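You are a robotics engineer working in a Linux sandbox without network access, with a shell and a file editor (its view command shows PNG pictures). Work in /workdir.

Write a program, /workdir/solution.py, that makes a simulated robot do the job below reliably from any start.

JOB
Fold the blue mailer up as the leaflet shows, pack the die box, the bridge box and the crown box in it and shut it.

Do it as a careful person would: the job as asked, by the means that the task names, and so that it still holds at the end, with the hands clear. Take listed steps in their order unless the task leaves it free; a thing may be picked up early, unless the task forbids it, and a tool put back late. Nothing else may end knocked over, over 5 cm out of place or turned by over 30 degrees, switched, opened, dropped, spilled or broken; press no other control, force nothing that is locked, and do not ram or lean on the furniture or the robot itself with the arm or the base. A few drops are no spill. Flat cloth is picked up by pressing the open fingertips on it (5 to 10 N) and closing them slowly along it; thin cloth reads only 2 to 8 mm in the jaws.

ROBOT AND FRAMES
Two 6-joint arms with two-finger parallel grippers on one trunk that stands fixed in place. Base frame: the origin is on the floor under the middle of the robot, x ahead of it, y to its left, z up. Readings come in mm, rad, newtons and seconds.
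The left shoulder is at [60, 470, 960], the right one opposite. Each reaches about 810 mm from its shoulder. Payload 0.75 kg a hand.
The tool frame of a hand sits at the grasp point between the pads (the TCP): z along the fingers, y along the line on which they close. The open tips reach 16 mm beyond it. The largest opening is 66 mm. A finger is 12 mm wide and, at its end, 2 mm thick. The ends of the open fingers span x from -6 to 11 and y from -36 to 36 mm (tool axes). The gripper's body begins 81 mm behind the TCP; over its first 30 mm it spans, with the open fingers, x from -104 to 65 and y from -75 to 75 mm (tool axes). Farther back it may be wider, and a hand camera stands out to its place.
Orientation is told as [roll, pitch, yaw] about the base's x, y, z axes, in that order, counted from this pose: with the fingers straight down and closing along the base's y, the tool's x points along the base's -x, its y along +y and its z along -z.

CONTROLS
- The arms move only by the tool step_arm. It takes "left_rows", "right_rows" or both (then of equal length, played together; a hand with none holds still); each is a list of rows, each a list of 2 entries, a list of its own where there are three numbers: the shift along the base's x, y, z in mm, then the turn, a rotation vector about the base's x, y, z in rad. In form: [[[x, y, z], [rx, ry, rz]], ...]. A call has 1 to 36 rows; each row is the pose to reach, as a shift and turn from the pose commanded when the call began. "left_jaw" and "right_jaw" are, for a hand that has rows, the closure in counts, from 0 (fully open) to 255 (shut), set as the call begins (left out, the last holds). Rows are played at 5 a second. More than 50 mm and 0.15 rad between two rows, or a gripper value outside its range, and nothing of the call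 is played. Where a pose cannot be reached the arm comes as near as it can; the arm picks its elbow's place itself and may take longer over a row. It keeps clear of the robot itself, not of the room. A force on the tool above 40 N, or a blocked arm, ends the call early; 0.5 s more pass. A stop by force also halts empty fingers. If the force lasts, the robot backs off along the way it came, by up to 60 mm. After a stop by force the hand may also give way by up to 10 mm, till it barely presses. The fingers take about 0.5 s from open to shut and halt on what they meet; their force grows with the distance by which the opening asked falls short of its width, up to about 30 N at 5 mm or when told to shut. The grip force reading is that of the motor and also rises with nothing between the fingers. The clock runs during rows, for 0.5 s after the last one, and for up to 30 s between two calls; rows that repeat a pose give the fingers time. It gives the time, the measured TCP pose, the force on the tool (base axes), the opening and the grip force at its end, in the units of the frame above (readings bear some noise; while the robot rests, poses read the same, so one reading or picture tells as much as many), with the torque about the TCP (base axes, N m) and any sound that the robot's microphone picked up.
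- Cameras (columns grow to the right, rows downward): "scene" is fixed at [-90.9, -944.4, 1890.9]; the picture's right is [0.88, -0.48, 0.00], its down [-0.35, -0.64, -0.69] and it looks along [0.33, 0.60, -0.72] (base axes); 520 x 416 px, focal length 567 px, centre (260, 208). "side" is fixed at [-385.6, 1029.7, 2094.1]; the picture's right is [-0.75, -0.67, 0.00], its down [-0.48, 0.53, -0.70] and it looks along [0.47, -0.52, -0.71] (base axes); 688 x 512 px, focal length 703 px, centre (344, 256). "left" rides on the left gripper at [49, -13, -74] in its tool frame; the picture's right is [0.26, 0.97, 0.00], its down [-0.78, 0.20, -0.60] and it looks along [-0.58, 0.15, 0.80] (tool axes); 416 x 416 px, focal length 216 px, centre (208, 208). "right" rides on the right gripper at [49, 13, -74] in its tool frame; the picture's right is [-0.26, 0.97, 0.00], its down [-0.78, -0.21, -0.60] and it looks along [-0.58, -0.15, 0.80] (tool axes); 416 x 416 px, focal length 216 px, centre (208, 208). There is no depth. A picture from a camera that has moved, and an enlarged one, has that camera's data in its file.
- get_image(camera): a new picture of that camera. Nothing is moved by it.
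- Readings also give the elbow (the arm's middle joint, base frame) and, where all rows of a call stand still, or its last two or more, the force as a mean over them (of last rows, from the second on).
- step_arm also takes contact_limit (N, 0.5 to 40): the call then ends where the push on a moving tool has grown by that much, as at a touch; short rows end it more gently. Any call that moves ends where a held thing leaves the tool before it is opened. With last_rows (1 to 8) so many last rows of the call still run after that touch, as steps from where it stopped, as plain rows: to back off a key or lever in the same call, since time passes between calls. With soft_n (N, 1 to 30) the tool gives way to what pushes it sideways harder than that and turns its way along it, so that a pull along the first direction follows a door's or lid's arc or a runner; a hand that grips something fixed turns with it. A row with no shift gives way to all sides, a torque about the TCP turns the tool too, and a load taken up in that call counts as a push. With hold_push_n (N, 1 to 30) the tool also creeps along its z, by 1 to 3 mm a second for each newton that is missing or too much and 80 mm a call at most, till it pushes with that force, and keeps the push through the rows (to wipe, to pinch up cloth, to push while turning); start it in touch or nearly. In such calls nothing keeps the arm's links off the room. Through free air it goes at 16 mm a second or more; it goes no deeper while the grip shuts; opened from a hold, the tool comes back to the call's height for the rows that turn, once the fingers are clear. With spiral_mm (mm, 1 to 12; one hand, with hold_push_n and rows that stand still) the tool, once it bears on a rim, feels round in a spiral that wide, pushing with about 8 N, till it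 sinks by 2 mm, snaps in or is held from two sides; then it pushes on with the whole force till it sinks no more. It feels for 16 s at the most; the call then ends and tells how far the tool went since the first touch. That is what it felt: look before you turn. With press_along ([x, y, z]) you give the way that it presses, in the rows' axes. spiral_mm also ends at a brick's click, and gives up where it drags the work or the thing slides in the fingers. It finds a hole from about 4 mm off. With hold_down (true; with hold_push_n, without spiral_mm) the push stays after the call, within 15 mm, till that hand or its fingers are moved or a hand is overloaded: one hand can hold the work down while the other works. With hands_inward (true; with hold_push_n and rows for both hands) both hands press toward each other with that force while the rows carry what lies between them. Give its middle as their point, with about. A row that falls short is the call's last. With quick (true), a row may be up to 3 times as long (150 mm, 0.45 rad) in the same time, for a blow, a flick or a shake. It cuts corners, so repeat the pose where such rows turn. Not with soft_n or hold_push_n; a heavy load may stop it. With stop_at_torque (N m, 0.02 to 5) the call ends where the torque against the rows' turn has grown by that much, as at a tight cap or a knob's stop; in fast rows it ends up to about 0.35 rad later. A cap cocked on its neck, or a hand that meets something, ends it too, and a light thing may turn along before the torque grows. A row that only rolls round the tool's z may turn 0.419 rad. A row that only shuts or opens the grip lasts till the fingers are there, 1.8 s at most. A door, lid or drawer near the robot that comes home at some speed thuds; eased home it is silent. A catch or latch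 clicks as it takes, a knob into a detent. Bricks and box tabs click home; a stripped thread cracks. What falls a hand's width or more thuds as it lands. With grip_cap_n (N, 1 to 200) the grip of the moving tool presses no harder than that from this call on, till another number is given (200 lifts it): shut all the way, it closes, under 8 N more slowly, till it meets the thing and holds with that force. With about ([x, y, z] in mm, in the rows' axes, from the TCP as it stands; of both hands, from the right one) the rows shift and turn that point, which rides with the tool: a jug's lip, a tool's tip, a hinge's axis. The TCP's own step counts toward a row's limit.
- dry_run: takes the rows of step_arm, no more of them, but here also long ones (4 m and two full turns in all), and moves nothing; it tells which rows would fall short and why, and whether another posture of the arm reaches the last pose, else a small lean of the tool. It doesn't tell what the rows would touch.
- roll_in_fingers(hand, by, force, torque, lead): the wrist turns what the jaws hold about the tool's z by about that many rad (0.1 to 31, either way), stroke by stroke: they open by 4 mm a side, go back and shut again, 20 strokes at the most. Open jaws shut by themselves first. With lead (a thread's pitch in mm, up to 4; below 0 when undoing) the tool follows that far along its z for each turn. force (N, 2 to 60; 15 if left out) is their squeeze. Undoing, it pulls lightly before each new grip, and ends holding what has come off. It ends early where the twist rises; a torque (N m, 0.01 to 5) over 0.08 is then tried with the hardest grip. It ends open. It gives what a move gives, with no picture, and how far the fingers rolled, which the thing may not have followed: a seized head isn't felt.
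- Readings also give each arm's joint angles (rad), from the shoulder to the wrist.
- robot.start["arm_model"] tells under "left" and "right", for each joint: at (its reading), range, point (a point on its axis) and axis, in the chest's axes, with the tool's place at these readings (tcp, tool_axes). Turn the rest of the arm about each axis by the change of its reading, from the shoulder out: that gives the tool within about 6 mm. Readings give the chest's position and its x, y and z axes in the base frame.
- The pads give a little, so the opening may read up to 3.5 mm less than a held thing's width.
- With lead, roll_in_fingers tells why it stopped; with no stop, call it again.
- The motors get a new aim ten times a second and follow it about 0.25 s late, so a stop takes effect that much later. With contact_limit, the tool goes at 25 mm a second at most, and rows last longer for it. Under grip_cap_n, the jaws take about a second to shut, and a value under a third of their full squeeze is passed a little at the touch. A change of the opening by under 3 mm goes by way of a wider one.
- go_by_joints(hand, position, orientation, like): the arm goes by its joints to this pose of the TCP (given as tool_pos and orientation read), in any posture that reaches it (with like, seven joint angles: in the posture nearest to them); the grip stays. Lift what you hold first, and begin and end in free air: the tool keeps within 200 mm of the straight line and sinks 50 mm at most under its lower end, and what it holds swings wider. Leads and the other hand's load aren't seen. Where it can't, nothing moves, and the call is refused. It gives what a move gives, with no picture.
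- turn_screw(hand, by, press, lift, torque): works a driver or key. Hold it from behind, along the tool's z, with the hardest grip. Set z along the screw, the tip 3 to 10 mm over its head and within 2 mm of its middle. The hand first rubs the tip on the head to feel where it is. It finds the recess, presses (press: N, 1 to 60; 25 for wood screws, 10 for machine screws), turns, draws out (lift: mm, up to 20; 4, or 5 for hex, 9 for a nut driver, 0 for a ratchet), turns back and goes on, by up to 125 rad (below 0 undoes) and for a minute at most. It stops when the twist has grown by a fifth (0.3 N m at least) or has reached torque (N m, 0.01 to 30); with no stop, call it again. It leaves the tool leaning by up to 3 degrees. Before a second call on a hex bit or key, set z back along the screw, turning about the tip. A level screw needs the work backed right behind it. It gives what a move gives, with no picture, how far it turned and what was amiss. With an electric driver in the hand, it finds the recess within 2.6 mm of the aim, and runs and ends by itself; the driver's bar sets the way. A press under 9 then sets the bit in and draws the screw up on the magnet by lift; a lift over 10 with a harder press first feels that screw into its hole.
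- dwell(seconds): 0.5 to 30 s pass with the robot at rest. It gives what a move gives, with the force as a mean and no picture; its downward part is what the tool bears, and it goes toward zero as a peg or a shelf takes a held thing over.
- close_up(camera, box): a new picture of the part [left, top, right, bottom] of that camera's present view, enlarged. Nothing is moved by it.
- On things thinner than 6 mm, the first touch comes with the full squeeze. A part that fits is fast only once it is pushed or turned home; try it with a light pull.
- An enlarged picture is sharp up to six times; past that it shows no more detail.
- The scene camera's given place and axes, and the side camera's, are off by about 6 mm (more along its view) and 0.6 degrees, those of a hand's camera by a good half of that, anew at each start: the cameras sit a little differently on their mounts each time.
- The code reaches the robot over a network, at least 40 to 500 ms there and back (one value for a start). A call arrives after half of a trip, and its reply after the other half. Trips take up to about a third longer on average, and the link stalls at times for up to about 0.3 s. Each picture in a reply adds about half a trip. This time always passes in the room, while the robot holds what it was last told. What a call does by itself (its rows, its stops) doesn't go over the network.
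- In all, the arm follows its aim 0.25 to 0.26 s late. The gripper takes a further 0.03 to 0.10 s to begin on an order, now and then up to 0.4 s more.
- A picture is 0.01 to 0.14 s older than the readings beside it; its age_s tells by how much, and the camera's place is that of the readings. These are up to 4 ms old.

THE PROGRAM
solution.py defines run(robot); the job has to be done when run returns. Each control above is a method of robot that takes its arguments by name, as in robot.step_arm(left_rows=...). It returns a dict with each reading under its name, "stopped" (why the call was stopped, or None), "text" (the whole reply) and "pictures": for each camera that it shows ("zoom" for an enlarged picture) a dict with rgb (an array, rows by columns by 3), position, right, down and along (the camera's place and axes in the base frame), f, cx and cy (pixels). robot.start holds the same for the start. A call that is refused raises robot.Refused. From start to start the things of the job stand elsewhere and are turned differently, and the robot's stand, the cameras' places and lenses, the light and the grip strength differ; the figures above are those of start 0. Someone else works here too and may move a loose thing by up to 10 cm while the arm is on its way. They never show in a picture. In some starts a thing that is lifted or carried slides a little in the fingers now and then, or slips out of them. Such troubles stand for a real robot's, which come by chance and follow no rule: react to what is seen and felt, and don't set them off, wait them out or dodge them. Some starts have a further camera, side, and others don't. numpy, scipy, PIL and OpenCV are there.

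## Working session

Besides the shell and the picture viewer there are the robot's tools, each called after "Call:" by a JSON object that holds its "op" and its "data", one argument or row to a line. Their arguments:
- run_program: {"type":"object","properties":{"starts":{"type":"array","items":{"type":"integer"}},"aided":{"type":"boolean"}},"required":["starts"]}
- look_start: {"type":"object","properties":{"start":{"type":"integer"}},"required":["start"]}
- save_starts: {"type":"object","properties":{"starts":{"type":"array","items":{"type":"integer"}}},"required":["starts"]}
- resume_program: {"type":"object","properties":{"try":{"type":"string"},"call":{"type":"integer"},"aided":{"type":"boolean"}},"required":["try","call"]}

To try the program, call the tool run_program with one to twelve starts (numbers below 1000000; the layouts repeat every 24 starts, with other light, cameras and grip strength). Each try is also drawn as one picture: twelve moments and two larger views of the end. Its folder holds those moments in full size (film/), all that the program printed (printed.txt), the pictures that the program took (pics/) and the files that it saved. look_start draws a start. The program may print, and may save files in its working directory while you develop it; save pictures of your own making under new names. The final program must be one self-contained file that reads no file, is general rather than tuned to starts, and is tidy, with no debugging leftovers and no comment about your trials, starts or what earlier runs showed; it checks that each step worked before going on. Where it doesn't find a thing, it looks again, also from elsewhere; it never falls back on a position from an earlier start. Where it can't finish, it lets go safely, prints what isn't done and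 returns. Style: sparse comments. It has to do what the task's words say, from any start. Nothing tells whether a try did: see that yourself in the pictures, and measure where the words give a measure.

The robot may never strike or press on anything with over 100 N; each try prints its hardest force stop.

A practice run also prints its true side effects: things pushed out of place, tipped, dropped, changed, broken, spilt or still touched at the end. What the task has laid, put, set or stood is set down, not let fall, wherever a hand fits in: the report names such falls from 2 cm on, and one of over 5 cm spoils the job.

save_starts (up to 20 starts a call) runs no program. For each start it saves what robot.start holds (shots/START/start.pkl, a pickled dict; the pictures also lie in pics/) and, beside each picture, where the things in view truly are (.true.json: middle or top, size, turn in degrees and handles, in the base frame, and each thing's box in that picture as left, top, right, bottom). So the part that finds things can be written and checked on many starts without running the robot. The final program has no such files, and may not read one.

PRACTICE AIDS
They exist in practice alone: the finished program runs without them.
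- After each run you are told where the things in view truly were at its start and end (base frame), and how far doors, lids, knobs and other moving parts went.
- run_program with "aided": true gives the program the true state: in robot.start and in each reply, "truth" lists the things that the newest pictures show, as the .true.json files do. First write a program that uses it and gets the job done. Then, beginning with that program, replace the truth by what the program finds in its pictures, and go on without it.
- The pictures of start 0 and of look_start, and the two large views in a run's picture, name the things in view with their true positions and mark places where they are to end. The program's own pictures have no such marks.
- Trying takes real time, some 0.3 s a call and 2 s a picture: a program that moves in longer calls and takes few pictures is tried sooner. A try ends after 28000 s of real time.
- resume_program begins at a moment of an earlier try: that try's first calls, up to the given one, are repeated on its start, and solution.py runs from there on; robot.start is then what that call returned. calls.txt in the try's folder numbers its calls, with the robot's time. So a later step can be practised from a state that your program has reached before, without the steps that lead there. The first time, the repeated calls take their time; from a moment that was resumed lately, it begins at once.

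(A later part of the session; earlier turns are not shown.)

```bash
cd /workdir; ls runs/003_start8 runs/003_start8/*/; head -c 2500 runs/003_start8/printed.txt; cat runs/003_start8/calls.txt
```

```text
runs/003_start8:
c0_zoom.png
c1_zoom.png
c2_zoom.png
c3_zoom.png
c4_zoom.png
c5_zoom.png
c6_zoom.png
c7_zoom.png
c8_zoom.png
c9_zoom.png
calls.txt
d_side.png
film
film.png
pics
printed.txt
solution.py

runs/003_start8/film/:
00_0s.png
01_0s.png
02_0s.png
03_0s.png
04_0s.png
05_0s.png
06_4s.png
07_4s.png
08_4s.png
09_4s.png
10_4s.png
11_4s.png

runs/003_start8/pics/:
000_left.json
000_left.png
000_right.json
000_right.png
000_scene.json
000_scene.png
000_side.json
000_side.png
001_zoom.json
001_zoom.png
002_zoom.json
002_zoom.png
003_zoom.json
003_zoom.png
004_zoom.json
004_zoom.png
005_zoom.json
005_zoom.png
006_zoom.json
006_zoom.png
007_zoom.json
007_zoom.png
008_zoom.json
008_zoom.png
009_zoom.json
009_zoom.png
010_zoom.json
010_zoom.png
011_side.json
011_side.png
['Refused', '_answer', '_n', 'start']
c0 zoom (512, 688, 3) 892.3 629.0 312.7
c1 zoom (512, 688, 3) 2271.3 1503.0 353.7
c2 zoom (512, 688, 3) 2082.0 1065.1 665.6
c3 zoom (512, 688, 3) 1921.9 1088.4 141.8
c4 zoom (512, 688, 3) 2082.0 894.4 366.9
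c5 zoom (512, 688, 3) 1110.4 330.3 70.5
c6 zoom (512, 688, 3) 1850.7 567.8 -34.1
c7 zoom (512, 688, 3) 2172.5 61.3 138.0
c8 zoom (512, 688, 3) 2082.0 73.1 -315.7
c9 zoom (512, 688, 3) 2797.7 280.9 663.1
5.73 times; it has an f, cx and cy of its own dict_keys(['stopped', 'text', '5.73 times; it has an f, cx and cy of its own', 'truth', 'pictures'])
d side (512, 688, 3) 488.0 344.0 256.0
taken dict_keys(['stopped', 'text', 'taken', 'truth', 'pictures'])
{'name': 'blue mailer', 'centre': [359.0, 112.0, 741.0], 'size': [176.0, 113.0, 3.0], 'yaw': -79.0, 'tilt': 0, 'foot_top_z': [740.0, 743.0]}
{'name': 'die box', 'centre': [586.0, -234.0, 755.0], 'size': [50.0, 62.0, 20.0], 'yaw': -56.0, 'tilt': 0, 'foot_top_z': [745.0, 765.0]}
{'name': 'blue mailer inside', 'top': [362.0, 113.0, 743.0], 'size': [132.0, 86.0], 'yaw': -79.0}
{'name': 'bridge box', 'centre': [511.0, -273.0, 754.0], 'size': [56.0, 38.0, 18.0], 'yaw': -63.0, 'tilt': 0, 'foot_top_z': [745.0, 763.0]}
{'name': 'crown box', 'centre': [440.0, -310.0, 754.0], 'size': [40.0, 40.0, 18.0], 'yaw': -69.0, 'tilt': 0, 'foot_top_z': [745.0, 763.0]}
{'name': 'blue mailer front wall', 'centre': [272.0, 95.0, 741.0], 'moves': 'turns', 'axis': [-0.19, 0.98, 0.0], 'pivot': [303.0, 101.0, 741.0], 'now': 0.0, 'shut_open': [90.0, 0.0]}
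{'name': 'blue mailer back wall', 'centre': [446.0, 129.0, 741.0], 'moves': 'turns', 'axis': [0.19, -0.98, 0.0], 'pivot': [414.0, 123.0, 741.0], 'now': -0.0, 'shut_open': [90.0, 0.0]}
{'name': 'blue mailer right outer wall', 'centre': [382.0, -7.0, 741.0], 'moves': 'turns', 'axis': [-0.98, -0.19, 0.0], 'pivot': [376.0, 25.0, 741.0], 'now': -0.0, 'shut_open': [90.0, 0.0]}
{'name': 'blue mailer right front ear', 'centre': [294.0, -13.0, 741.0], 'handles': [[301.0, -31.0, 741.0]], 'moves': 'turns', 'axis': [-0.98, -0.19, 0.0], 'pivot': [287.0, 11.0, 741.0], 'now': -0.0, 'shut_open': [90.0, 0.0]}
{'name': 'blue mailer left outer wall', 'centre': [335.0, 231.0, 741.0], 'moves': 'turns', 'axis': [0.98, 0.19, 0.0], 'pivot': [342.0, 199.0, 741.0], 'now': -0.0, 'shut_open': [90.0, 0.0]}
{'name': 'blue mailer left front ear', 'centre': [251.0, 203.0, 741.0], 'handles': [[251.0, 223.0, 741.0]], 'moves': 'turns', 'axis': [0.98, 0.19, 0.0], 'pivot': [254.0, 171 0.1 s close_up
2 0.5 s close_up
3 0.8 s close_up
4 1.2 s close_up
5 1.6 s close_up
6 2.0 s close_up
7 2.4 s close_up
8 2.8 s close_up
9 3.2 s close_up
10 3.6 s close_up
11 4.0 s get_image
```

```bash
cd /workdir; cat > mont.py <<'E'
import sys
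from PIL import Image
import numpy as np
def mont(files,out,cols=2,w=None):
    ims=[Image.open(f).convert('RGB') if isinstance(f,str) else Image.fromarray(f) for f in files]
    if w: ims=[i.resize((w,int(i.height*w/i.width)),Image.LANCZOS) for i in ims]
    W=max(i.width for i in ims);H=max(i.height for i in ims)
    rows=(len(ims)+cols-1)//cols
    o=Image.new('RGB',(W*cols,H*rows))
    for k,i in enumerate(ims): o.paste(i,((k%cols)*W,(k//cols)*H))
    o.save(out)
if __name__=='__main__':
    mont(sys.argv[4:],sys.argv[1],int(sys.argv[2]),int(sys.argv[3]))
E
R=runs/003_start8; python3 mont.py pics/m1.png 2 0 $R/c[1-4]_zoom.png; python3 mont.py pics/m2.png 2 0 $R/c[5-8]_zoom.png
```

```text
(no output)
```

View /workdir/pics/m1.png

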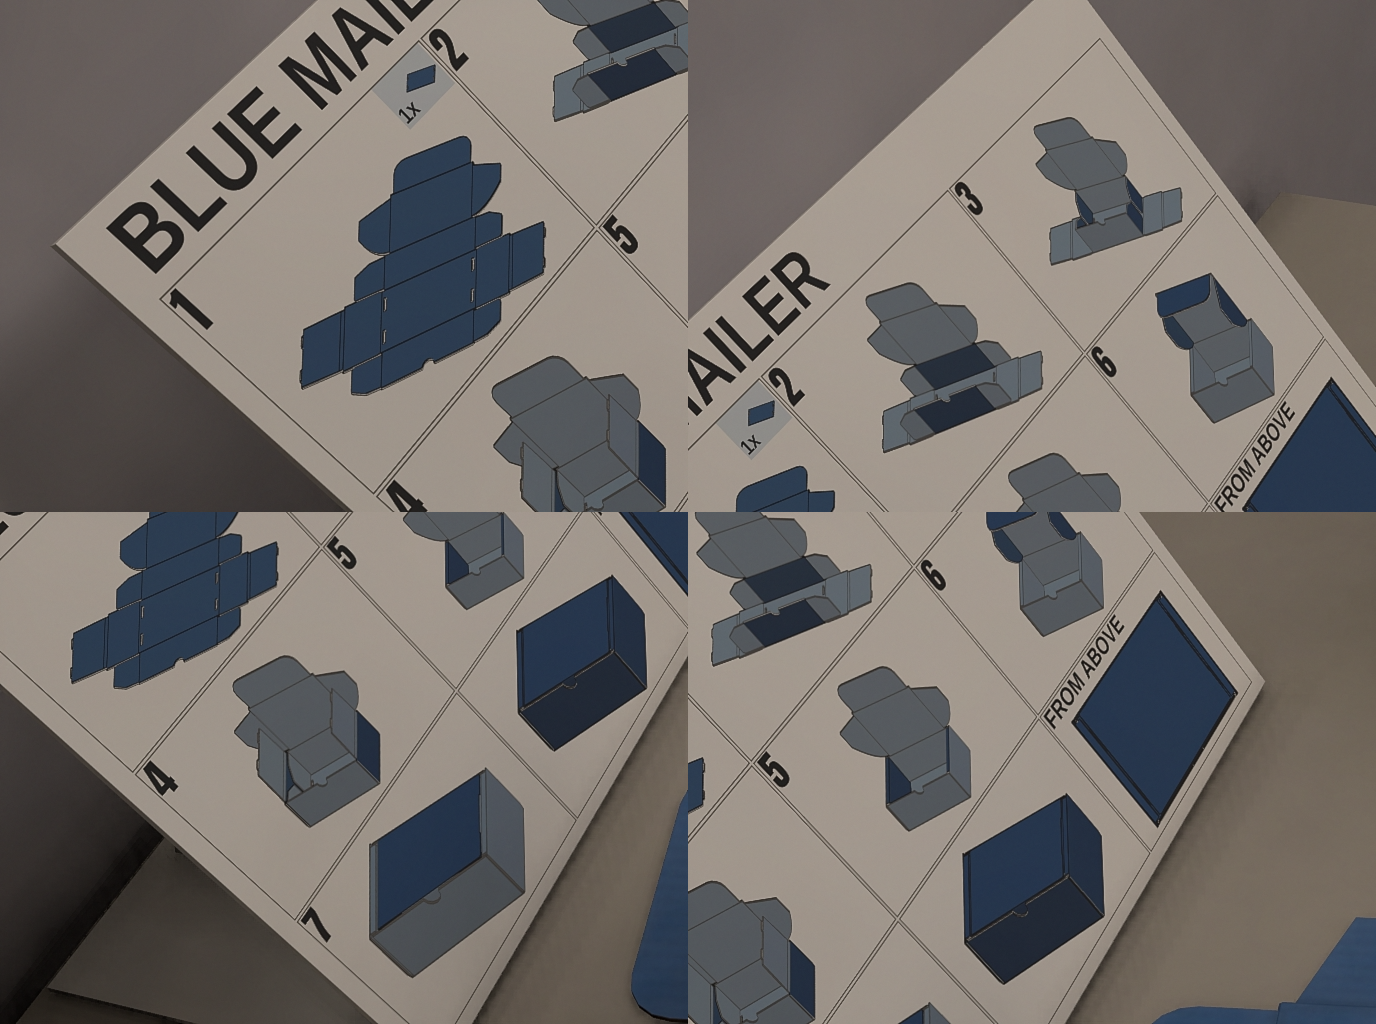

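View /workdir/pics/m2.png

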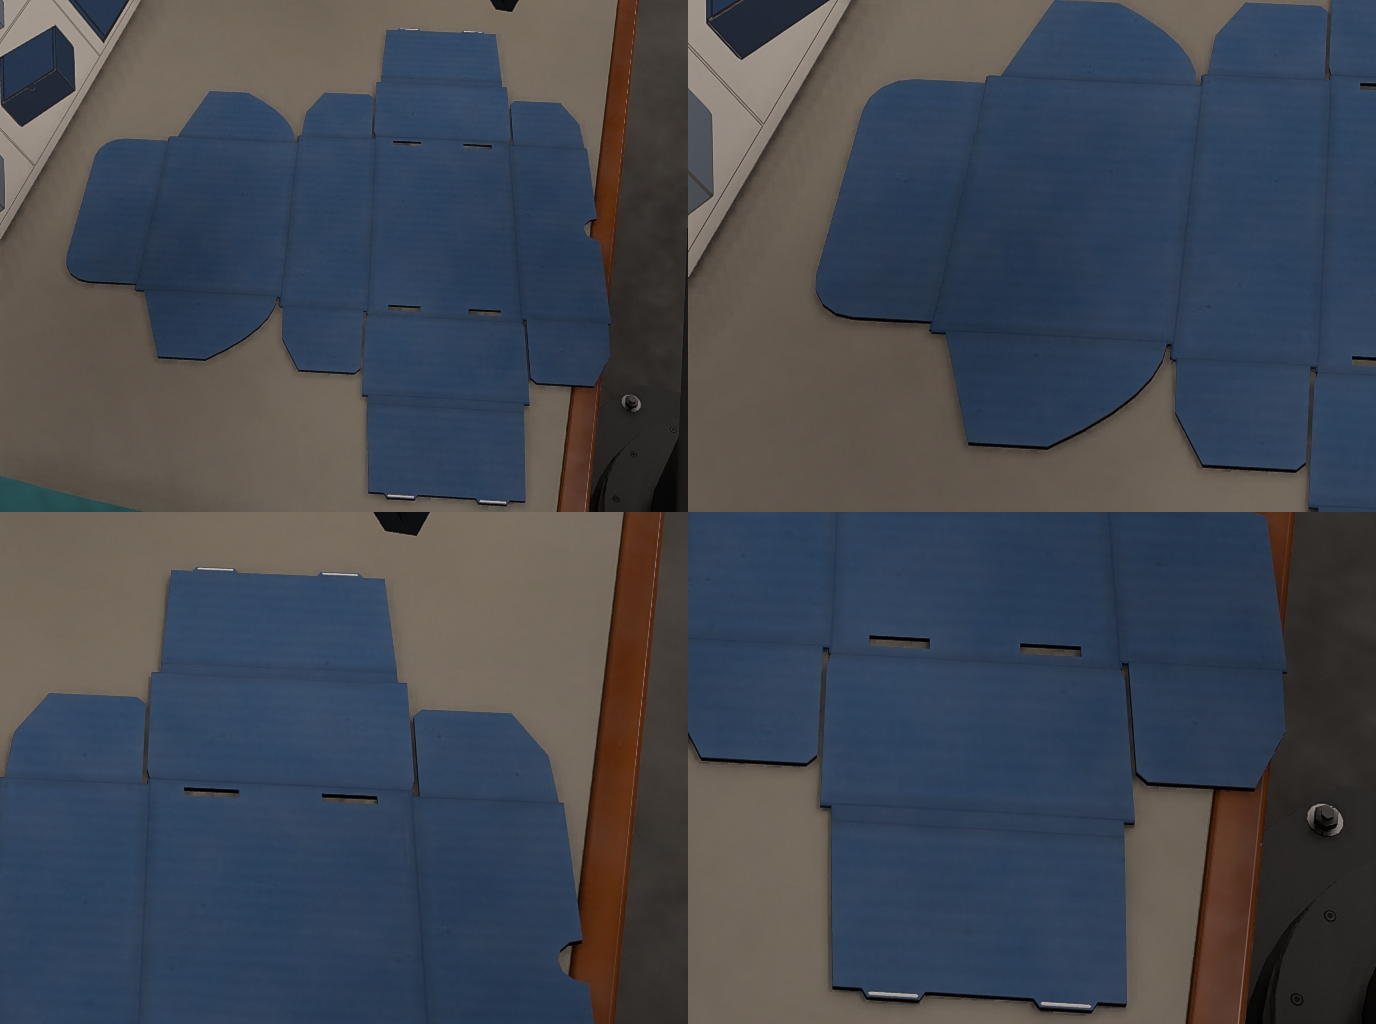

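```bash
cd /workdir; cat > solution.py <<'E'
import numpy as np, time
from PIL import Image
def run(robot):
    def sv(r,n):
        for k,p in r['pictures'].items():
            Image.fromarray(p['rgb']).save(f'{n}_{k}.png')
    t=time.time()
    r=robot.step_arm(left_rows=[[[0,0,-15*i],[0,0,0]] for i in range(1,9)])
    print(time.time()-t, r['text'], list(r.keys()), list(r['pictures']))
    t=time.time()
    r=robot.dwell(seconds=0.5); print(time.time()-t,r['text'], list(r.keys()), 'truth' in r and len(r['truth']))
    r=robot.dry_run(left_rows=[[[300,-300,0],[0,0,0]]]); print(r['text'], list(r.keys()))
    def zoom(cam,P,half,n):
        c=robot.start['pictures'][cam]
        d=np.array(P)-c['position']; z=d@c['along']; u=c['cx']+c['f']*(d@c['right'])/z; v=c['cy']+c['f']*(d@c['down'])/z
        h=half*c['f']/z
        sv(robot.close_up(camera=cam,box=[int(u-h*1.3),int(v-h),int(u+h*1.3),int(v+h)]),n)
    r=robot.dwell(seconds=0.5); P=np.array(r['left_tool_pos'])+[0,0,70]
    zoom('side',P,130,'a');zoom('scene',P,130,'b')
    t=time.time()
    r=robot.step_arm(left_rows=[[[0,0,0],[0,0,0.15*i*.99]] for i in range(1,11)],left_jaw=255)
    print(time.time()-t, r['text'])
    zoom('side',P,130,'c');zoom('scene',P,130,'d')
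    sv(robot.get_image(camera='left'),'e')
E
```

```text
(no output)
```

Call:
{"op": "run_program", "data": {
  "starts": [10],
  "aided": true
}}

```text
start 10: the program ran to its end; ended at 9 s after 10 calls; force stops 0; side effects: none; picture: runs/004_start10/film.png
truly, at the start (base frame, mm): blue mailer middle [367.0, 187.0, 741.0], turned -85.0 degrees; die box middle [488.0, -231.0, 755.0], turned 112.0 degrees; blue mailer inside top [371.0, 188.0, 743.0], turned -85.0 degrees; bridge box middle [570.0, -207.0, 754.0], turned 106.0 degrees; crown box middle [647.0, -185.0, 754.0], turned 100.0 degrees; blue mailer right front ear middle [289.0, 71.0, 741.0], turned to -0.0 degrees (shut 90.0, open 0.0); blue mailer right outer wall middle [377.0, 67.0, 741.0], turned to -0.0 degrees (shut 90.0, open 0.0); blue mailer front wall middle [279.0, 180.0, 741.0], turned to 0.0 degrees (shut 90.0, open 0.0); blue mailer right wall top middle [380.0, 31.0, 741.0], turned to 0.0 degrees (shut 90.0, open 0.0); blue mailer right inner wall middle [383.0, -4.0, 741.0], turned to 0.0 degrees (shut 90.0, open 0.0); blue mailer right back ear middle [464.0, 85.0, 741.0], turned to 0.0 degrees (shut 90.0, open 0.0); blue mailer back wall middle [456.0, 195.0, 741.0], turned to -0.0 degrees (shut 90.0, open 0.0); blue mailer left front ear middle [271.0, 290.0, 741.0], turned to -0.0 degrees (shut 90.0, open 0.0); blue mailer left outer wall middle [358.0, 308.0, 741.0], turned to -0.0 degrees (shut 90.0, open 0.0); dispatch board middle [565.0, -209.0, 742.0], turned 106.0 degrees; blue mailer left back ear middle [446.0, 304.0, 741.0], turned to 0.0 degrees (shut 90.0, open 0.0)
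truly, at the end (base frame, mm): blue mailer middle [367.0, 187.0, 741.0], turned -85.0 degrees; die box middle [488.0, -231.0, 755.0], turned 112.0 degrees; blue mailer inside top [371.0, 188.0, 743.0], turned -85.0 degrees; bridge box middle [570.0, -207.0, 754.0], turned 106.0 degrees; crown box middle [647.0, -185.0, 754.0], turned 100.0 degrees; blue mailer right front ear middle [289.0, 71.0, 741.0], turned to -0.0 degrees (shut 90.0, open 0.0); blue mailer right outer wall middle [377.0, 67.0, 741.0], turned to -0.0 degrees (shut 90.0, open 0.0); blue mailer front wall middle [279.0, 180.0, 741.0], turned to 0.0 degrees (shut 90.0, open 0.0); blue mailer right wall top middle [380.0, 31.0, 741.0], turned to 0.0 degrees (shut 90.0, open 0.0); blue mailer right inner wall middle [383.0, -4.0, 741.0], turned to 0.0 degrees (shut 90.0, open 0.0); blue mailer right back ear middle [464.0, 85.0, 741.0], turned to 0.0 degrees (shut 90.0, open 0.0); blue mailer back wall middle [456.0, 195.0, 741.0], turned to -0.0 degrees (shut 90.0, open 0.0); blue mailer left front ear middle [271.0, 290.0, 741.0], turned to -0.0 degrees (shut 90.0, open 0.0); blue mailer left outer wall middle [358.0, 308.0, 741.0], turned to -0.0 degrees (shut 90.0, open 0.0); blue mailer left back ear middle [446.0, 304.0, 741.0], turned to 0.0 degrees (shut 90.0, open 0.0); blue mailer right lid wing middle [552.0, 101.0, 741.0], turned to 0.0 degrees (shut 90.0, open 0.0)
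truly, parts that move: blue mailer right front ear turns from 90 (shut) to 0 (open) degrees: -0 at the start, -0 to -0 on the way, -0 at the end; blue mailer right outer wall turns from 90 (shut) to 0 (open) degrees: -0 at the start, -0 to -0 on the way, -0 at the end; blue mailer front wall turns from 90 (shut) to 0 (open) degrees: 0 at the start, 0 to 0 on the way, 0 at the end; blue mailer right wall top turns from 90 (shut) to 0 (open) degrees: 0 at the start, 0 to 0 on the way, 0 at the end; blue mailer right inner wall turns from 90 (shut) to 0 (open) degrees: 0 at the start, 0 to 0 on the way, 0 at the end; blue mailer right back ear turns from 90 (shut) to 0 (open) degrees: 0 at the start, 0 to 0 on the way, 0 at the end; blue mailer back wall turns from 90 (shut) to 0 (open) degrees: -0 at the start, -0 to -0 on the way, -0 at the end; blue mailer left front ear turns from 90 (shut) to 0 (open) degrees: -0 at the start, -0 to -0 on the way, -0 at the end
left_joint angles', 'left_elbow', 'right_tool_pos', 'right_orientation', 'right_ft_force', 'right_ft_torque', 'right_grip_width', 'right_grasp_force', 'right_joint angles', 'right_elbow', "left joints allow a turn about the tool's z of", 'chest position', 'chest axes', 'truth', 'pictures'] []
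1.2608678340911865 t: 3.3
left_tool_pos: [333.3, 119.3, 875.8]
left_orientation: [0.003, 0.003, -0.002]
left_ft_force: [1.3, -2.3, 3.8]
left_mean force: [1.26, -1.66, 3.81]
left_ft_torque: [0.15, 0.0, 0.0]
left_grip_width: 65.7
left_grasp_force: 0.0
left_joint angles: [0.909, 0.422, 0.0, 1.611, 0.0, 1.115, 0.906]
left_elbow: [167.1, 330.9, 1208.7]
right_tool_pos: [371.0, -190.2, 1005.9]
right_orientation: [-0.018, 0.019, 0.004]
right_ft_force: [-1.3, -0.4, 0.0]
right_mean force: [-0.94, -0.74, 0.25]
right_ft_torque: [-0.13, 0.06, -0.03]
right_grip_width: 66.0
right_grasp_force: 0.0
right_joint angles: [0.731, 0.227, 0.0, 1.456, 0.0, 1.485, 0.728]
right_elbow: [154.4, -385.4, 1237.9]
chest position: [-0.2, 0.1, 959.9]
chest axes: [[1.0, 0.0, 0.0], [0.0, 1.0, 0.0], [0.0, 0.0, 1.0]] ['stopped', 'text', 't', 'left_tool_pos', 'left_orientation', 'left_ft_force', 'left_mean force', 'left_ft_torque', 'left_grip_width', 'left_grasp_force', 'left_joint angles', 'left_elbow', 'right_tool_pos', 'right_orientation', 'right_ft_force', 'right_mean force', 'right_ft_torque', 'right_grip_width', 'right_grasp_force', 'right_joint angles', 'right_elbow', 'chest position', 'chest axes', 'truth', 'pictures'] 16
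left hand would fall short: row 1 (row 1: the arm is stretched; short by 275.0 mm and 0.0 rad; no clear posture reaches the last pose from here) ['stopped', 'text', 'left hand would fall short', 'truth', 'pictures']
2.146676778793335 t: 7.8
left_tool_pos: [333.0, 120.0, 873.0]
left_orientation: [0.009, -0.01, 1.473]
left_ft_force: [1.5, -1.6, 2.7]
left_ft_torque: [0.05, 0.09, -0.1]
left_grip_width: 0.2
left_grasp_force: 19.2
left_joint angles: [0.909, 0.428, 0.0, 1.611, 0.0, 1.115, 2.381]
left_elbow: [172.3, 328.7, 1205.2]
right_tool_pos: [371.1, -190.1, 1005.9]
right_orientation: [-0.018, 0.019, 0.004]
right_ft_force: [-1.1, -0.2, 0.3]
right_ft_torque: [-0.08, 0.04, -0.03]
right_grip_width: 66.0
right_grasp_force: 0.0
right_joint angles: [0.731, 0.227, 0.0, 1.456, 0.0, 1.485, 0.728]
right_elbow: [154.4, -385.4, 1237.9]
left joints allow a turn about the tool's z of: [5.411, -0.524]
chest position: [-0.2, 0.1, 959.9]
chest axes: [[1.0, 0.0, 0.0], [0.0, 1.0, 0.0], [0.0, 0.0, 1.0]]
```

```bash
cd /workdir; R=runs/004_start10; head -8 $R/printed.txt | cut -c1-300; python3 mont.py pics/m1.png 3 520 $R/[a-d]_zoom.png $R/e_left.png $R/pics/000_left.png
```

```text
2.2363204956054688 t: 2.2
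left_tool_pos: [333.5, 119.2, 876.3]
left_orientation: [0.003, 0.002, -0.002]
left_ft_force: [0.0, -1.4, 2.7]
left_ft_torque: [0.11, 0.03, -0.02]
left_grip_width: 65.7
left_grasp_force: 0.1
left_joint angles: [0.909, 0.422, 0.0, 1.609, 0.0, 1.115, 0.906]
```

View /workdir/pics/m1.png

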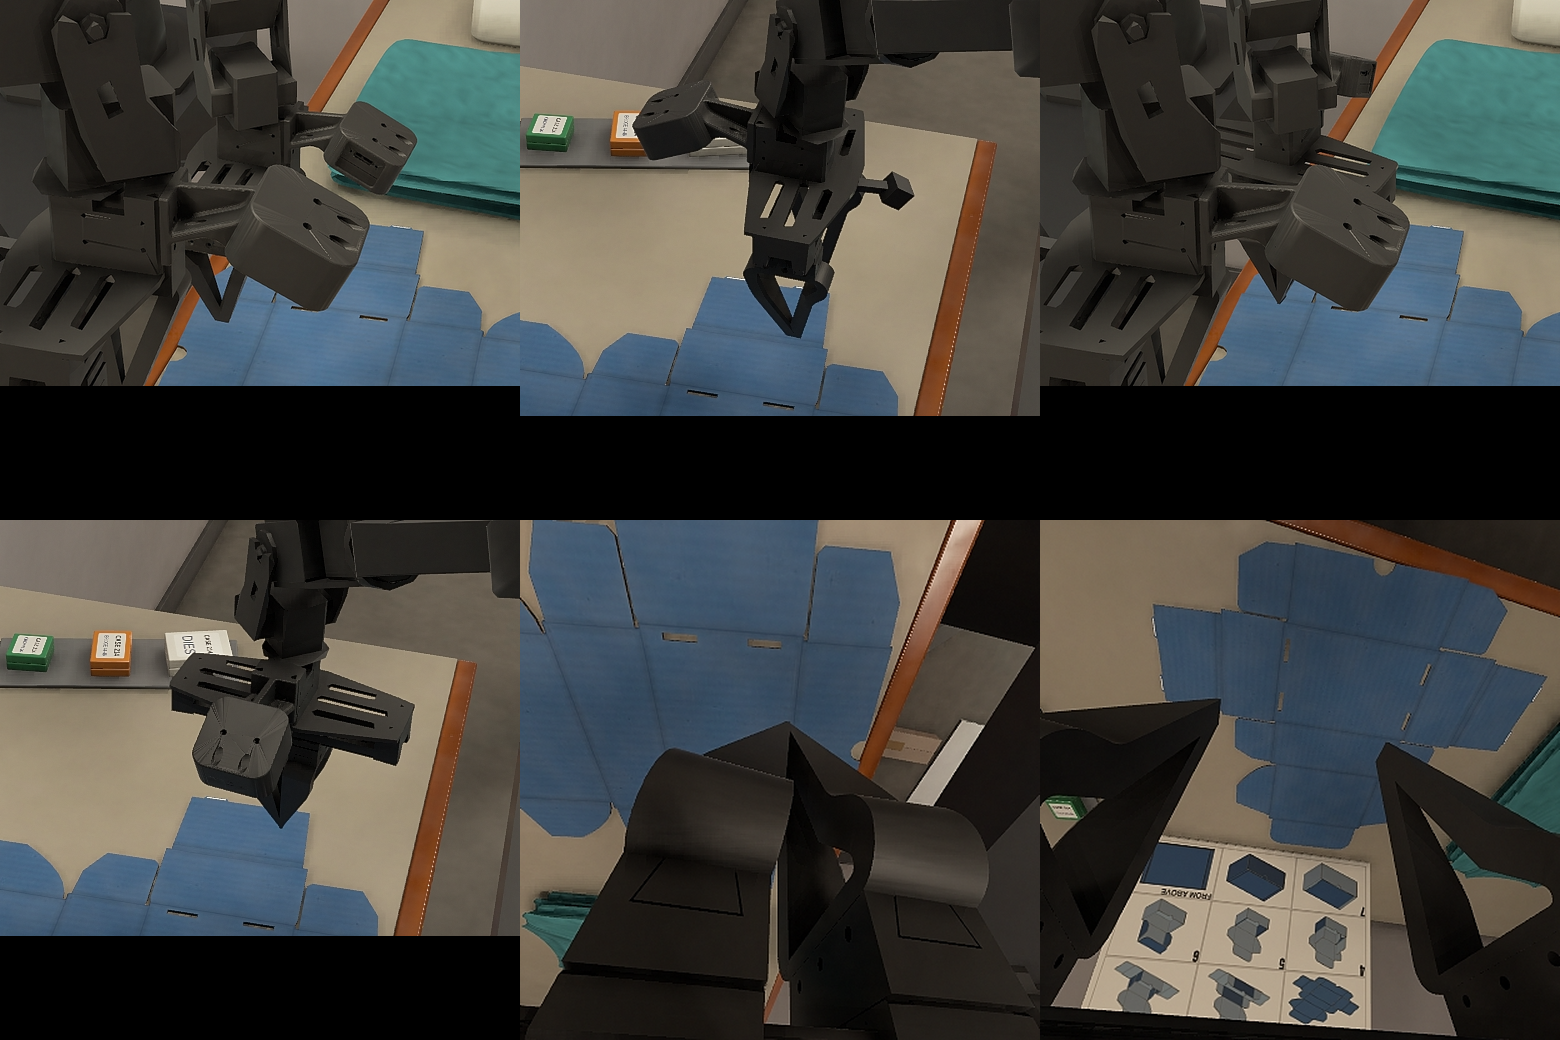

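```bash
cd /workdir; cat > geo1.py <<'E'
import json,numpy as np,collections
acc=collections.defaultdict(list)
for s in range(24):
    th={}
    for c in ['scene','side','left','right']:
        for t in json.load(open(f'shots/{s}/pics/000_{c}.true.json'))['things']: th[t['name']]=t
    m=th['blue mailer']; c=np.array(m['centre'][:2])
    # yaw from symmetric pairs
    num=np.zeros(2)
    for n in th:
        if 'left' in n and n.replace('left','right') in th:
            num+=np.array(th[n]['centre'][:2])-th[n.replace('left','right')]['centre'][:2]
    v=num/np.linalg.norm(num); u=np.array([v[1],-v[0]])
    for n,t in th.items():
        for k in ['centre','pivot','handles','top']:
            if k in t and 'mailer' in n:
                p=np.array(t[k]).reshape(-1,3)[0][:2]-c
                acc[(n.replace('left ','').replace('right ',''),k)].append([p@u,abs(p@v)])
    if 'dispatch board' in th and s==23: print(th['dispatch board'])
for k,v in sorted(acc.items()): print(k,len(v),np.round(np.mean(v,0),2),np.round(np.std(v,0),2))
E
python3 geo1.py; cat > rect.py <<'E'
import json,numpy as np,cv2
from PIL import Image
def rect(fn,c,yaw,ur,vr,s,z=743):
    cam=json.load(open(fn+'.json')); im=np.array(Image.open(fn+'.png').convert('RGB'))
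    a=np.radians(yaw+90); u=np.array([np.cos(a),np.sin(a),0]); v=np.array([-np.sin(a),np.cos(a),0])
    U,V=np.meshgrid(np.arange(ur[0],ur[1],1/s),np.arange(vr[1],vr[0],-1/s))
    P=np.array([c[0],c[1],z])+U[...,None]*u+V[...,None]*v-cam['position']
    d=P@cam['along']
    return cv2.remap(im,(cam['cx']+cam['f']*(P@cam['right'])/d).astype('f4'),(cam['cy']+cam['f']*(P@cam['down'])/d).astype('f4'),cv2.INTER_CUBIC)
if __name__=='__main__':
    o=rect('runs/003_start8/pics/006_zoom',[359,112],-79,(-150,320),(-20,240),3)
    Image.fromarray(np.clip(o*1.6,0,255).astype('u1')).save('pics/m1.png')
E
python3 rect.py
```

```text
{'name': 'dispatch board', 'centre': [409.0, -151.0, 742.0], 'size': [85.0, 240.0, 5.0], 'yaw': 81.0, 'tilt': 0, 'foot_top_z': [740.0, 745.0], 'box': [234, 12, 308, 191]}
('blue mailer', 'centre') 24 [0. 0.] [0. 0.]
('blue mailer back ear', 'centre') 43 [ 87.62 110.02] [0.43 0.41]
('blue mailer back ear', 'handles') 43 [ 83.74 129.4 ] [0.35 0.38]
('blue mailer back ear', 'pivot') 43 [89.68 84.95] [0.45 0.43]
('blue mailer back wall', 'centre') 24 [89.16  0.39] [0.45 0.31]
('blue mailer back wall', 'pivot') 24 [56.51  0.35] [0.47 0.26]
('blue mailer front ear', 'centre') 44 [-87.64 110.06] [0.4  0.42]
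('blue mailer front ear', 'handles') 44 [-83.77 129.42] [0.54 0.41]
('blue mailer front ear', 'pivot') 44 [-89.79  84.87] [0.39 0.4 ]
('blue mailer front wall', 'centre') 24 [-88.67   0.29] [0.35 0.22]
('blue mailer front wall', 'pivot') 24 [-56.5    0.41] [0.41 0.27]
('blue mailer inner wall', 'centre') 23 [6.0000e-02 1.9207e+02] [0.41 0.27]
('blue mailer inner wall', 'handles') 23 [2.0000e-02 2.1638e+02] [0.41 0.38]
('blue mailer inner wall', 'pivot') 23 [-9.0000e-02  1.6001e+02] [0.46 0.49]
('blue mailer inside', 'top') 24 [3.98 0.43] [0.42 0.28]
('blue mailer lid', 'centre') 6 [176.37   0.43] [0.4  0.28]
('blue mailer lid', 'pivot') 6 [121.4    0.36] [0.22 0.35]
('blue mailer lid wing', 'centre') 4 [176.4  100.64] [0.16 0.55]
('blue mailer lid wing', 'handles') 4 [188.05 124.96] [0.29 0.82]
('blue mailer lid wing', 'pivot') 4 [174.96  76.7 ] [0.34 0.48]
('blue mailer outer wall', 'centre') 46 [5.0000e-02 1.2094e+02] [0.35 0.45]
('blue mailer outer wall', 'pivot') 46 [4.000e-02 8.828e+01] [0.42 0.45]
('blue mailer wall top', 'centre') 38 [ -0.   156.84] [0.43 0.41]
('blue mailer wall top', 'pivot') 38 [5.0000e-02 1.5325e+02] [0.48 0.42]
```

View /workdir/pics/m1.png

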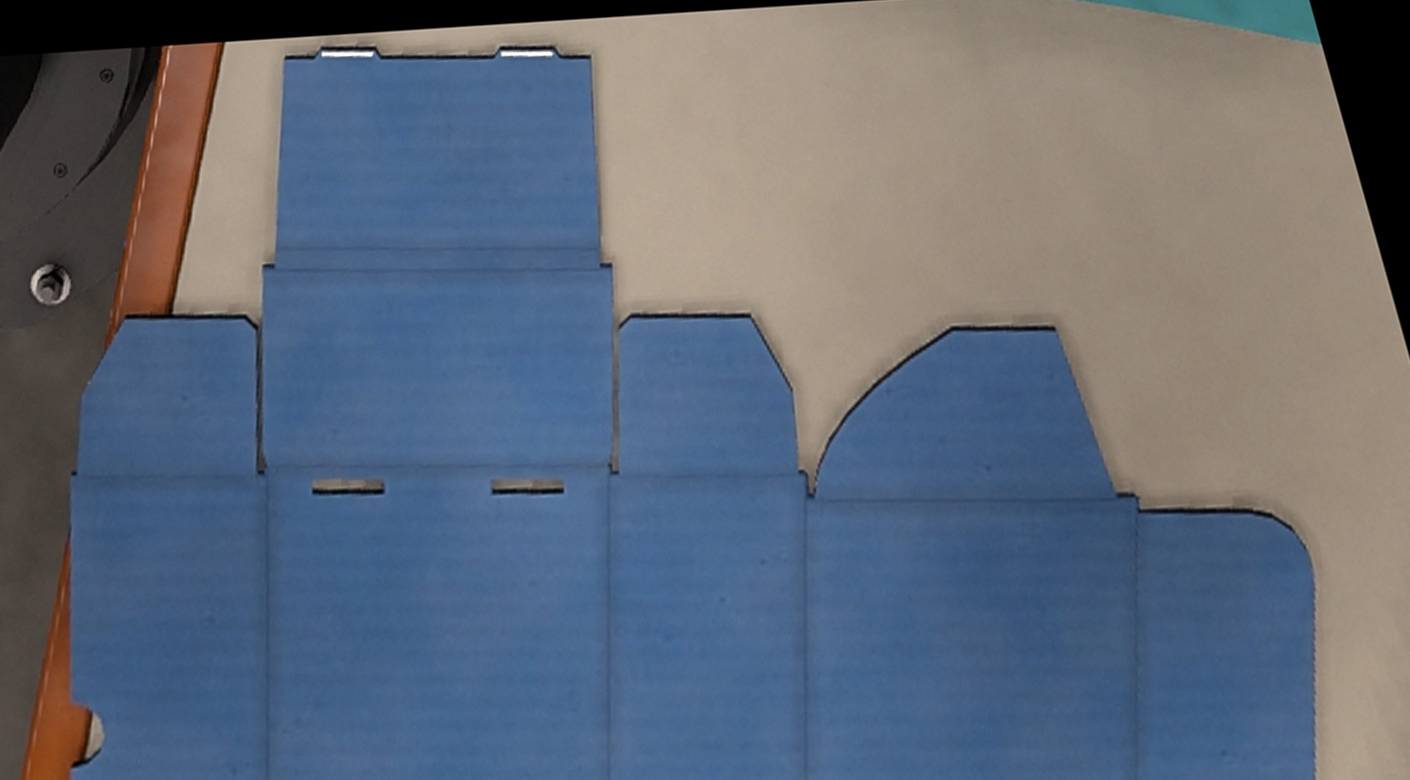

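```bash
cd /workdir
cat > top.py <<'E'
import json,numpy as np,cv2
from rect import rect
from mont import mont
ims=[]
for s in range(24):
    best=None
    cs={c:json.load(open(f'shots/{s}/pics/000_{c}.json')) for c in ['scene','side']}
    a=rect(f'shots/{s}/pics/000_scene',[0,0],-90,(150,850),(-400,650),0.33,z=741)
    b=rect(f'shots/{s}/pics/000_side',[0,0],-90,(150,850),(-400,650),0.33,z=741)
    o=np.where((a.astype(int).sum(2)/np.percentile(a.sum(2),90)>b.astype(int).sum(2)/np.percentile(b.sum(2),90)*0.7)[...,None],a,b)
    o=np.ascontiguousarray(np.rot90(np.clip(o*1.4,0,255).astype('u1')))
    cv2.putText(o,str(s),(5,20),0,0.6,(255,255,0),2)
    cv2.circle(o,(int(650*.33),int((850-350)*.33)),2,(255,0,0),-1)
    ims.append(o)
mont(ims,'pics/m1.png',4)
E
python3 top.py
```

```text
(no output)
```

View /workdir/pics/m1.png

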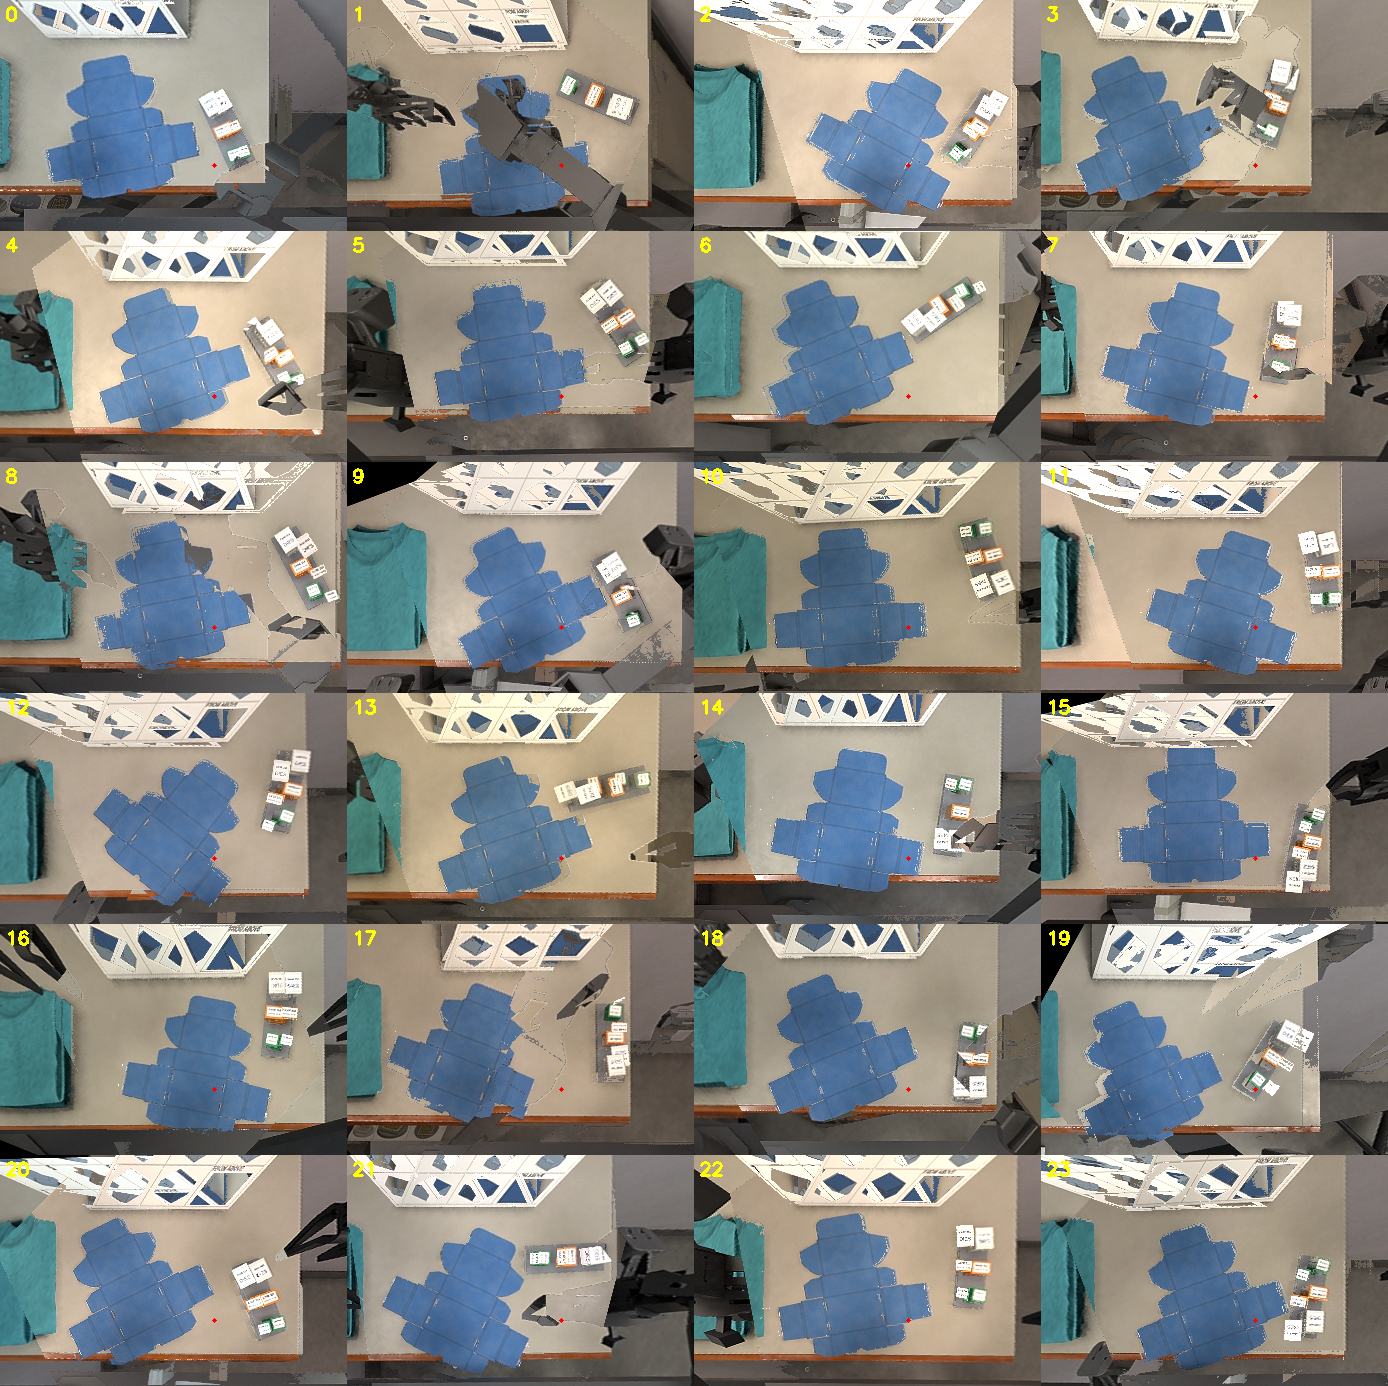

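```bash
mkdir -p /workdir/src; cd /workdir; cat > src/x_lib.py <<'E'
import numpy as np, time
from PIL import Image
from scipy.spatial.transform import Rotation as Rot
np.set_printoptions(precision=1,suppress=True,linewidth=200)
R0=np.diag([-1.,1,-1])
def rv(v): return Rot.from_rotvec(v).as_matrix()
def logr(R): return Rot.from_matrix(R).as_rotvec()
def unit(v): v=np.asarray(v,float); return v/np.linalg.norm(v)
def frame(z,y=None,x=None):
    z=unit(z)
    if y is not None: x=unit(np.cross(y,z))
    else: x=unit(np.asarray(x,float)-z*(z@x))
    return np.column_stack([x,np.cross(z,x),z])
def dirv(az,el): az,el=np.radians([az,el]); return np.array([np.cos(az)*np.cos(el),np.sin(az)*np.cos(el),np.sin(el)])
class Bot:
    def __init__(s,robot):
        s.r=robot; s.p={};s.R={};s.cp={};s.cR={};s.truth={}; s.n=0
        s.take(robot.start)
        for h in s.p: s.cp[h]=s.p[h].copy(); s.cR[h]=s.R[h].copy()
        s.cams=dict(robot.start.get('pictures',{}))
    def take(s,r):
        if 'left_tool_pos' in r:
            s.last=r
            for h in('left','right'):
                s.p[h]=np.array(r[h+'_tool_pos']); s.R[h]=Rot.from_euler('xyz',r[h+'_orientation']).as_matrix()@R0
        for t in r.get('truth',[]): s.truth[t['name']]=t
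        s.now={t['name']:t for t in r.get('truth',[])}
        return r
    def move(s,left=None,right=None,v=120,w=0.6,hold=0,**kw):
        paths={h:p for h,p in(('left',left),('right',right)) if p}
        nseg=max(len(p) for p in paths.values()); rows={h:[] for h in paths}
        cur={h:(s.cp[h],s.cR[h]) for h in paths}
        for i in range(nseg):
            nxt={h:paths[h][min(i,len(paths[h])-1)] for h in paths}
            nxt={h:(np.asarray(nxt[h][0],float),cur[h][1] if nxt[h][1] is None else nxt[h][1]) for h in paths}
            n=max(1,*[int(np.ceil(max(np.linalg.norm(nxt[h][0]-cur[h][0])/(v/5),np.linalg.norm(logr(nxt[h][1]@cur[h][1].T))/(w/5)))) for h in paths])
            for h in paths:
                d=logr(nxt[h][1]@cur[h][1].T)
                rows[h]+=[(cur[h][0]+(nxt[h][0]-cur[h][0])*k/n,rv(d*k/n)@cur[h][1]) for k in range(1,n+1)]
            cur=nxt
        for h in rows: rows[h]+=[rows[h][-1]]*hold
        N=len(rows[h]); i=0
        while i<N:
            j=min(N,i+36)
            while any(np.linalg.norm(logr(R@s.cR[h].T))>2.9 for h in rows for _,R in rows[h][i:j]): j-=1
            a={h+'_rows':[[(p-s.cp[h]).tolist(),logr(R@s.cR[h].T).tolist()] for p,R in rows[h][i:j]] for h in rows}
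            r=s.take(s.r.step_arm(**a,**kw))
            for h in rows: s.cp[h],s.cR[h]=rows[h][j-1]
            extra=[k+':'+str(r[k]) for k in r if not k.startswith(('left_','right_','chest','left joints','right joints')) and k not in('t','text','truth','pictures','stopped')]
            if extra: print('   ',extra)
            if r['stopped'] or 'hold_push_n' in kw or 'soft_n' in kw:
                if r['stopped']: print('    STOP',r['stopped'])
                for h in rows: s.cp[h],s.cR[h]=s.p[h].copy(),s.R[h].copy()
                if r['stopped']: return r
            i=j
        return r
    def show(s,tag='',hs=('left','right')):
        r=s.last
        print(tag,'t',r['t'],*[f"{h[0]} p{s.p[h]} e{s.p[h]-s.cp[h]} er{np.degrees(logr(s.R[h]@s.cR[h].T))} F{np.array(r[h+'_ft_force'])} w{r[h+'_grip_width']}" for h in hs])
    def ang(s,tag='',thr=0.9):
        m=s.now.get('blue mailer',{})
        ab=lambda n:''.join(w[0] for w in n.split()[2:])+('' if len(n.split())>3 else n.split()[-1][1:])
        print('  ',tag,m.get('centre'),m.get('yaw'),m.get('tilt'),' '.join(f"{ab(n)}={t['now']:.0f}" for n,t in sorted(s.now.items()) if 'now' in t and abs(t['now'])>thr))
    def zoom(s,cam,P,half,name=None):
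        c=s.cams[cam]
        d=np.array(P)-c['position']; z=d@c['along']; u=c['cx']+c['f']*(d@c['right'])/z; v=c['cy']+c['f']*(d@c['down'])/z
        h=half*c['f']/z; H,W=c['rgb'].shape[:2]; k=W/H
        u=np.clip(u,h*k,W-h*k); v=np.clip(v,h,H-h)
        r=s.take(s.r.close_up(camera=cam,box=[int(u-h*k),int(v-h),int(u+h*k),int(v+h)]))
        p=r['pictures']['zoom']; s.save(p,name or cam); return p
    def pic(s,cam,name=None):
        p=s.take(s.r.get_image(camera=cam))['pictures'][cam]; s.save(p,name or cam); return p
    def save(s,p,name):
        Image.fromarray(p['rgb']).save(f'z{s.n:02d}_{name}.png'); s.n+=1
    def dwell(s,t=0.5): return s.take(s.r.dwell(seconds=t))
E
cat > src/e1.py <<'E'
def run(robot):
    b=Bot(robot); m=b.truth['blue mailer']; a=np.radians(m['yaw']+90)
    B=rv([0,0,a]); c=np.array([*m['centre'][:2],740.]); W=lambda u,v,z:c+B@[u,v,z]
    U,V,Z=B.T
    def tip(P,R): return (P-R@[2.5,0,16],R)
    Rl=frame(dirv(-25,-55),x=[0,0,-1]); Rr=frame(dirv(65,-45),x=[0,0,-1])
    b.move(left=[tip(W(-150,40,120),Rl)],right=[tip(W(20,-60,80),Rr)],left_jaw=255,right_jaw=255); b.show('above')
    b.move(left=[tip(W(-140,40,20),Rl),tip(W(-140,40,-25),Rl),tip(W(-110,40,-25),Rl)],v=60); b.show('under'); b.ang()
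    b.zoom('scene',W(-50,0,30),130); b.zoom('side',W(-50,0,30),130)
    def arc(t,r=50): t=np.radians(t); return tip(W(-56.5-r*np.cos(t)+4*np.sin(t),40,r*np.sin(t)),Rl)
    for t in(0,15,30): b.move(left=[arc(t)],v=40); b.show(t,['left']); b.ang()
    b.zoom('scene',W(-50,0,30),130)
    b.move(left=[arc(-20)],v=40); b.ang('down')
    b.move(right=[tip(W(20,-60,15),Rr)],v=60); b.show('r')
    b.move(right=[tip(W(20,-60,-10),Rr)],v=20); b.show('r'); b.ang()
    for top in(45,90,120):
        for t in range(0,top+1,15): b.move(left=[arc(t)],v=60)
        b.show(top,['left']); b.ang('held')
        b.zoom('scene',W(-50,0,30),130)
        b.move(left=[arc(t) for t in range(top,-16,-15)],v=60); b.ang('rel'); b.dwell(3); b.ang('3s')
    b.zoom('side',W(-50,0,30),130)
E
cat src/x_lib.py src/e1.py > solution.py
```

```text
(no output)
```

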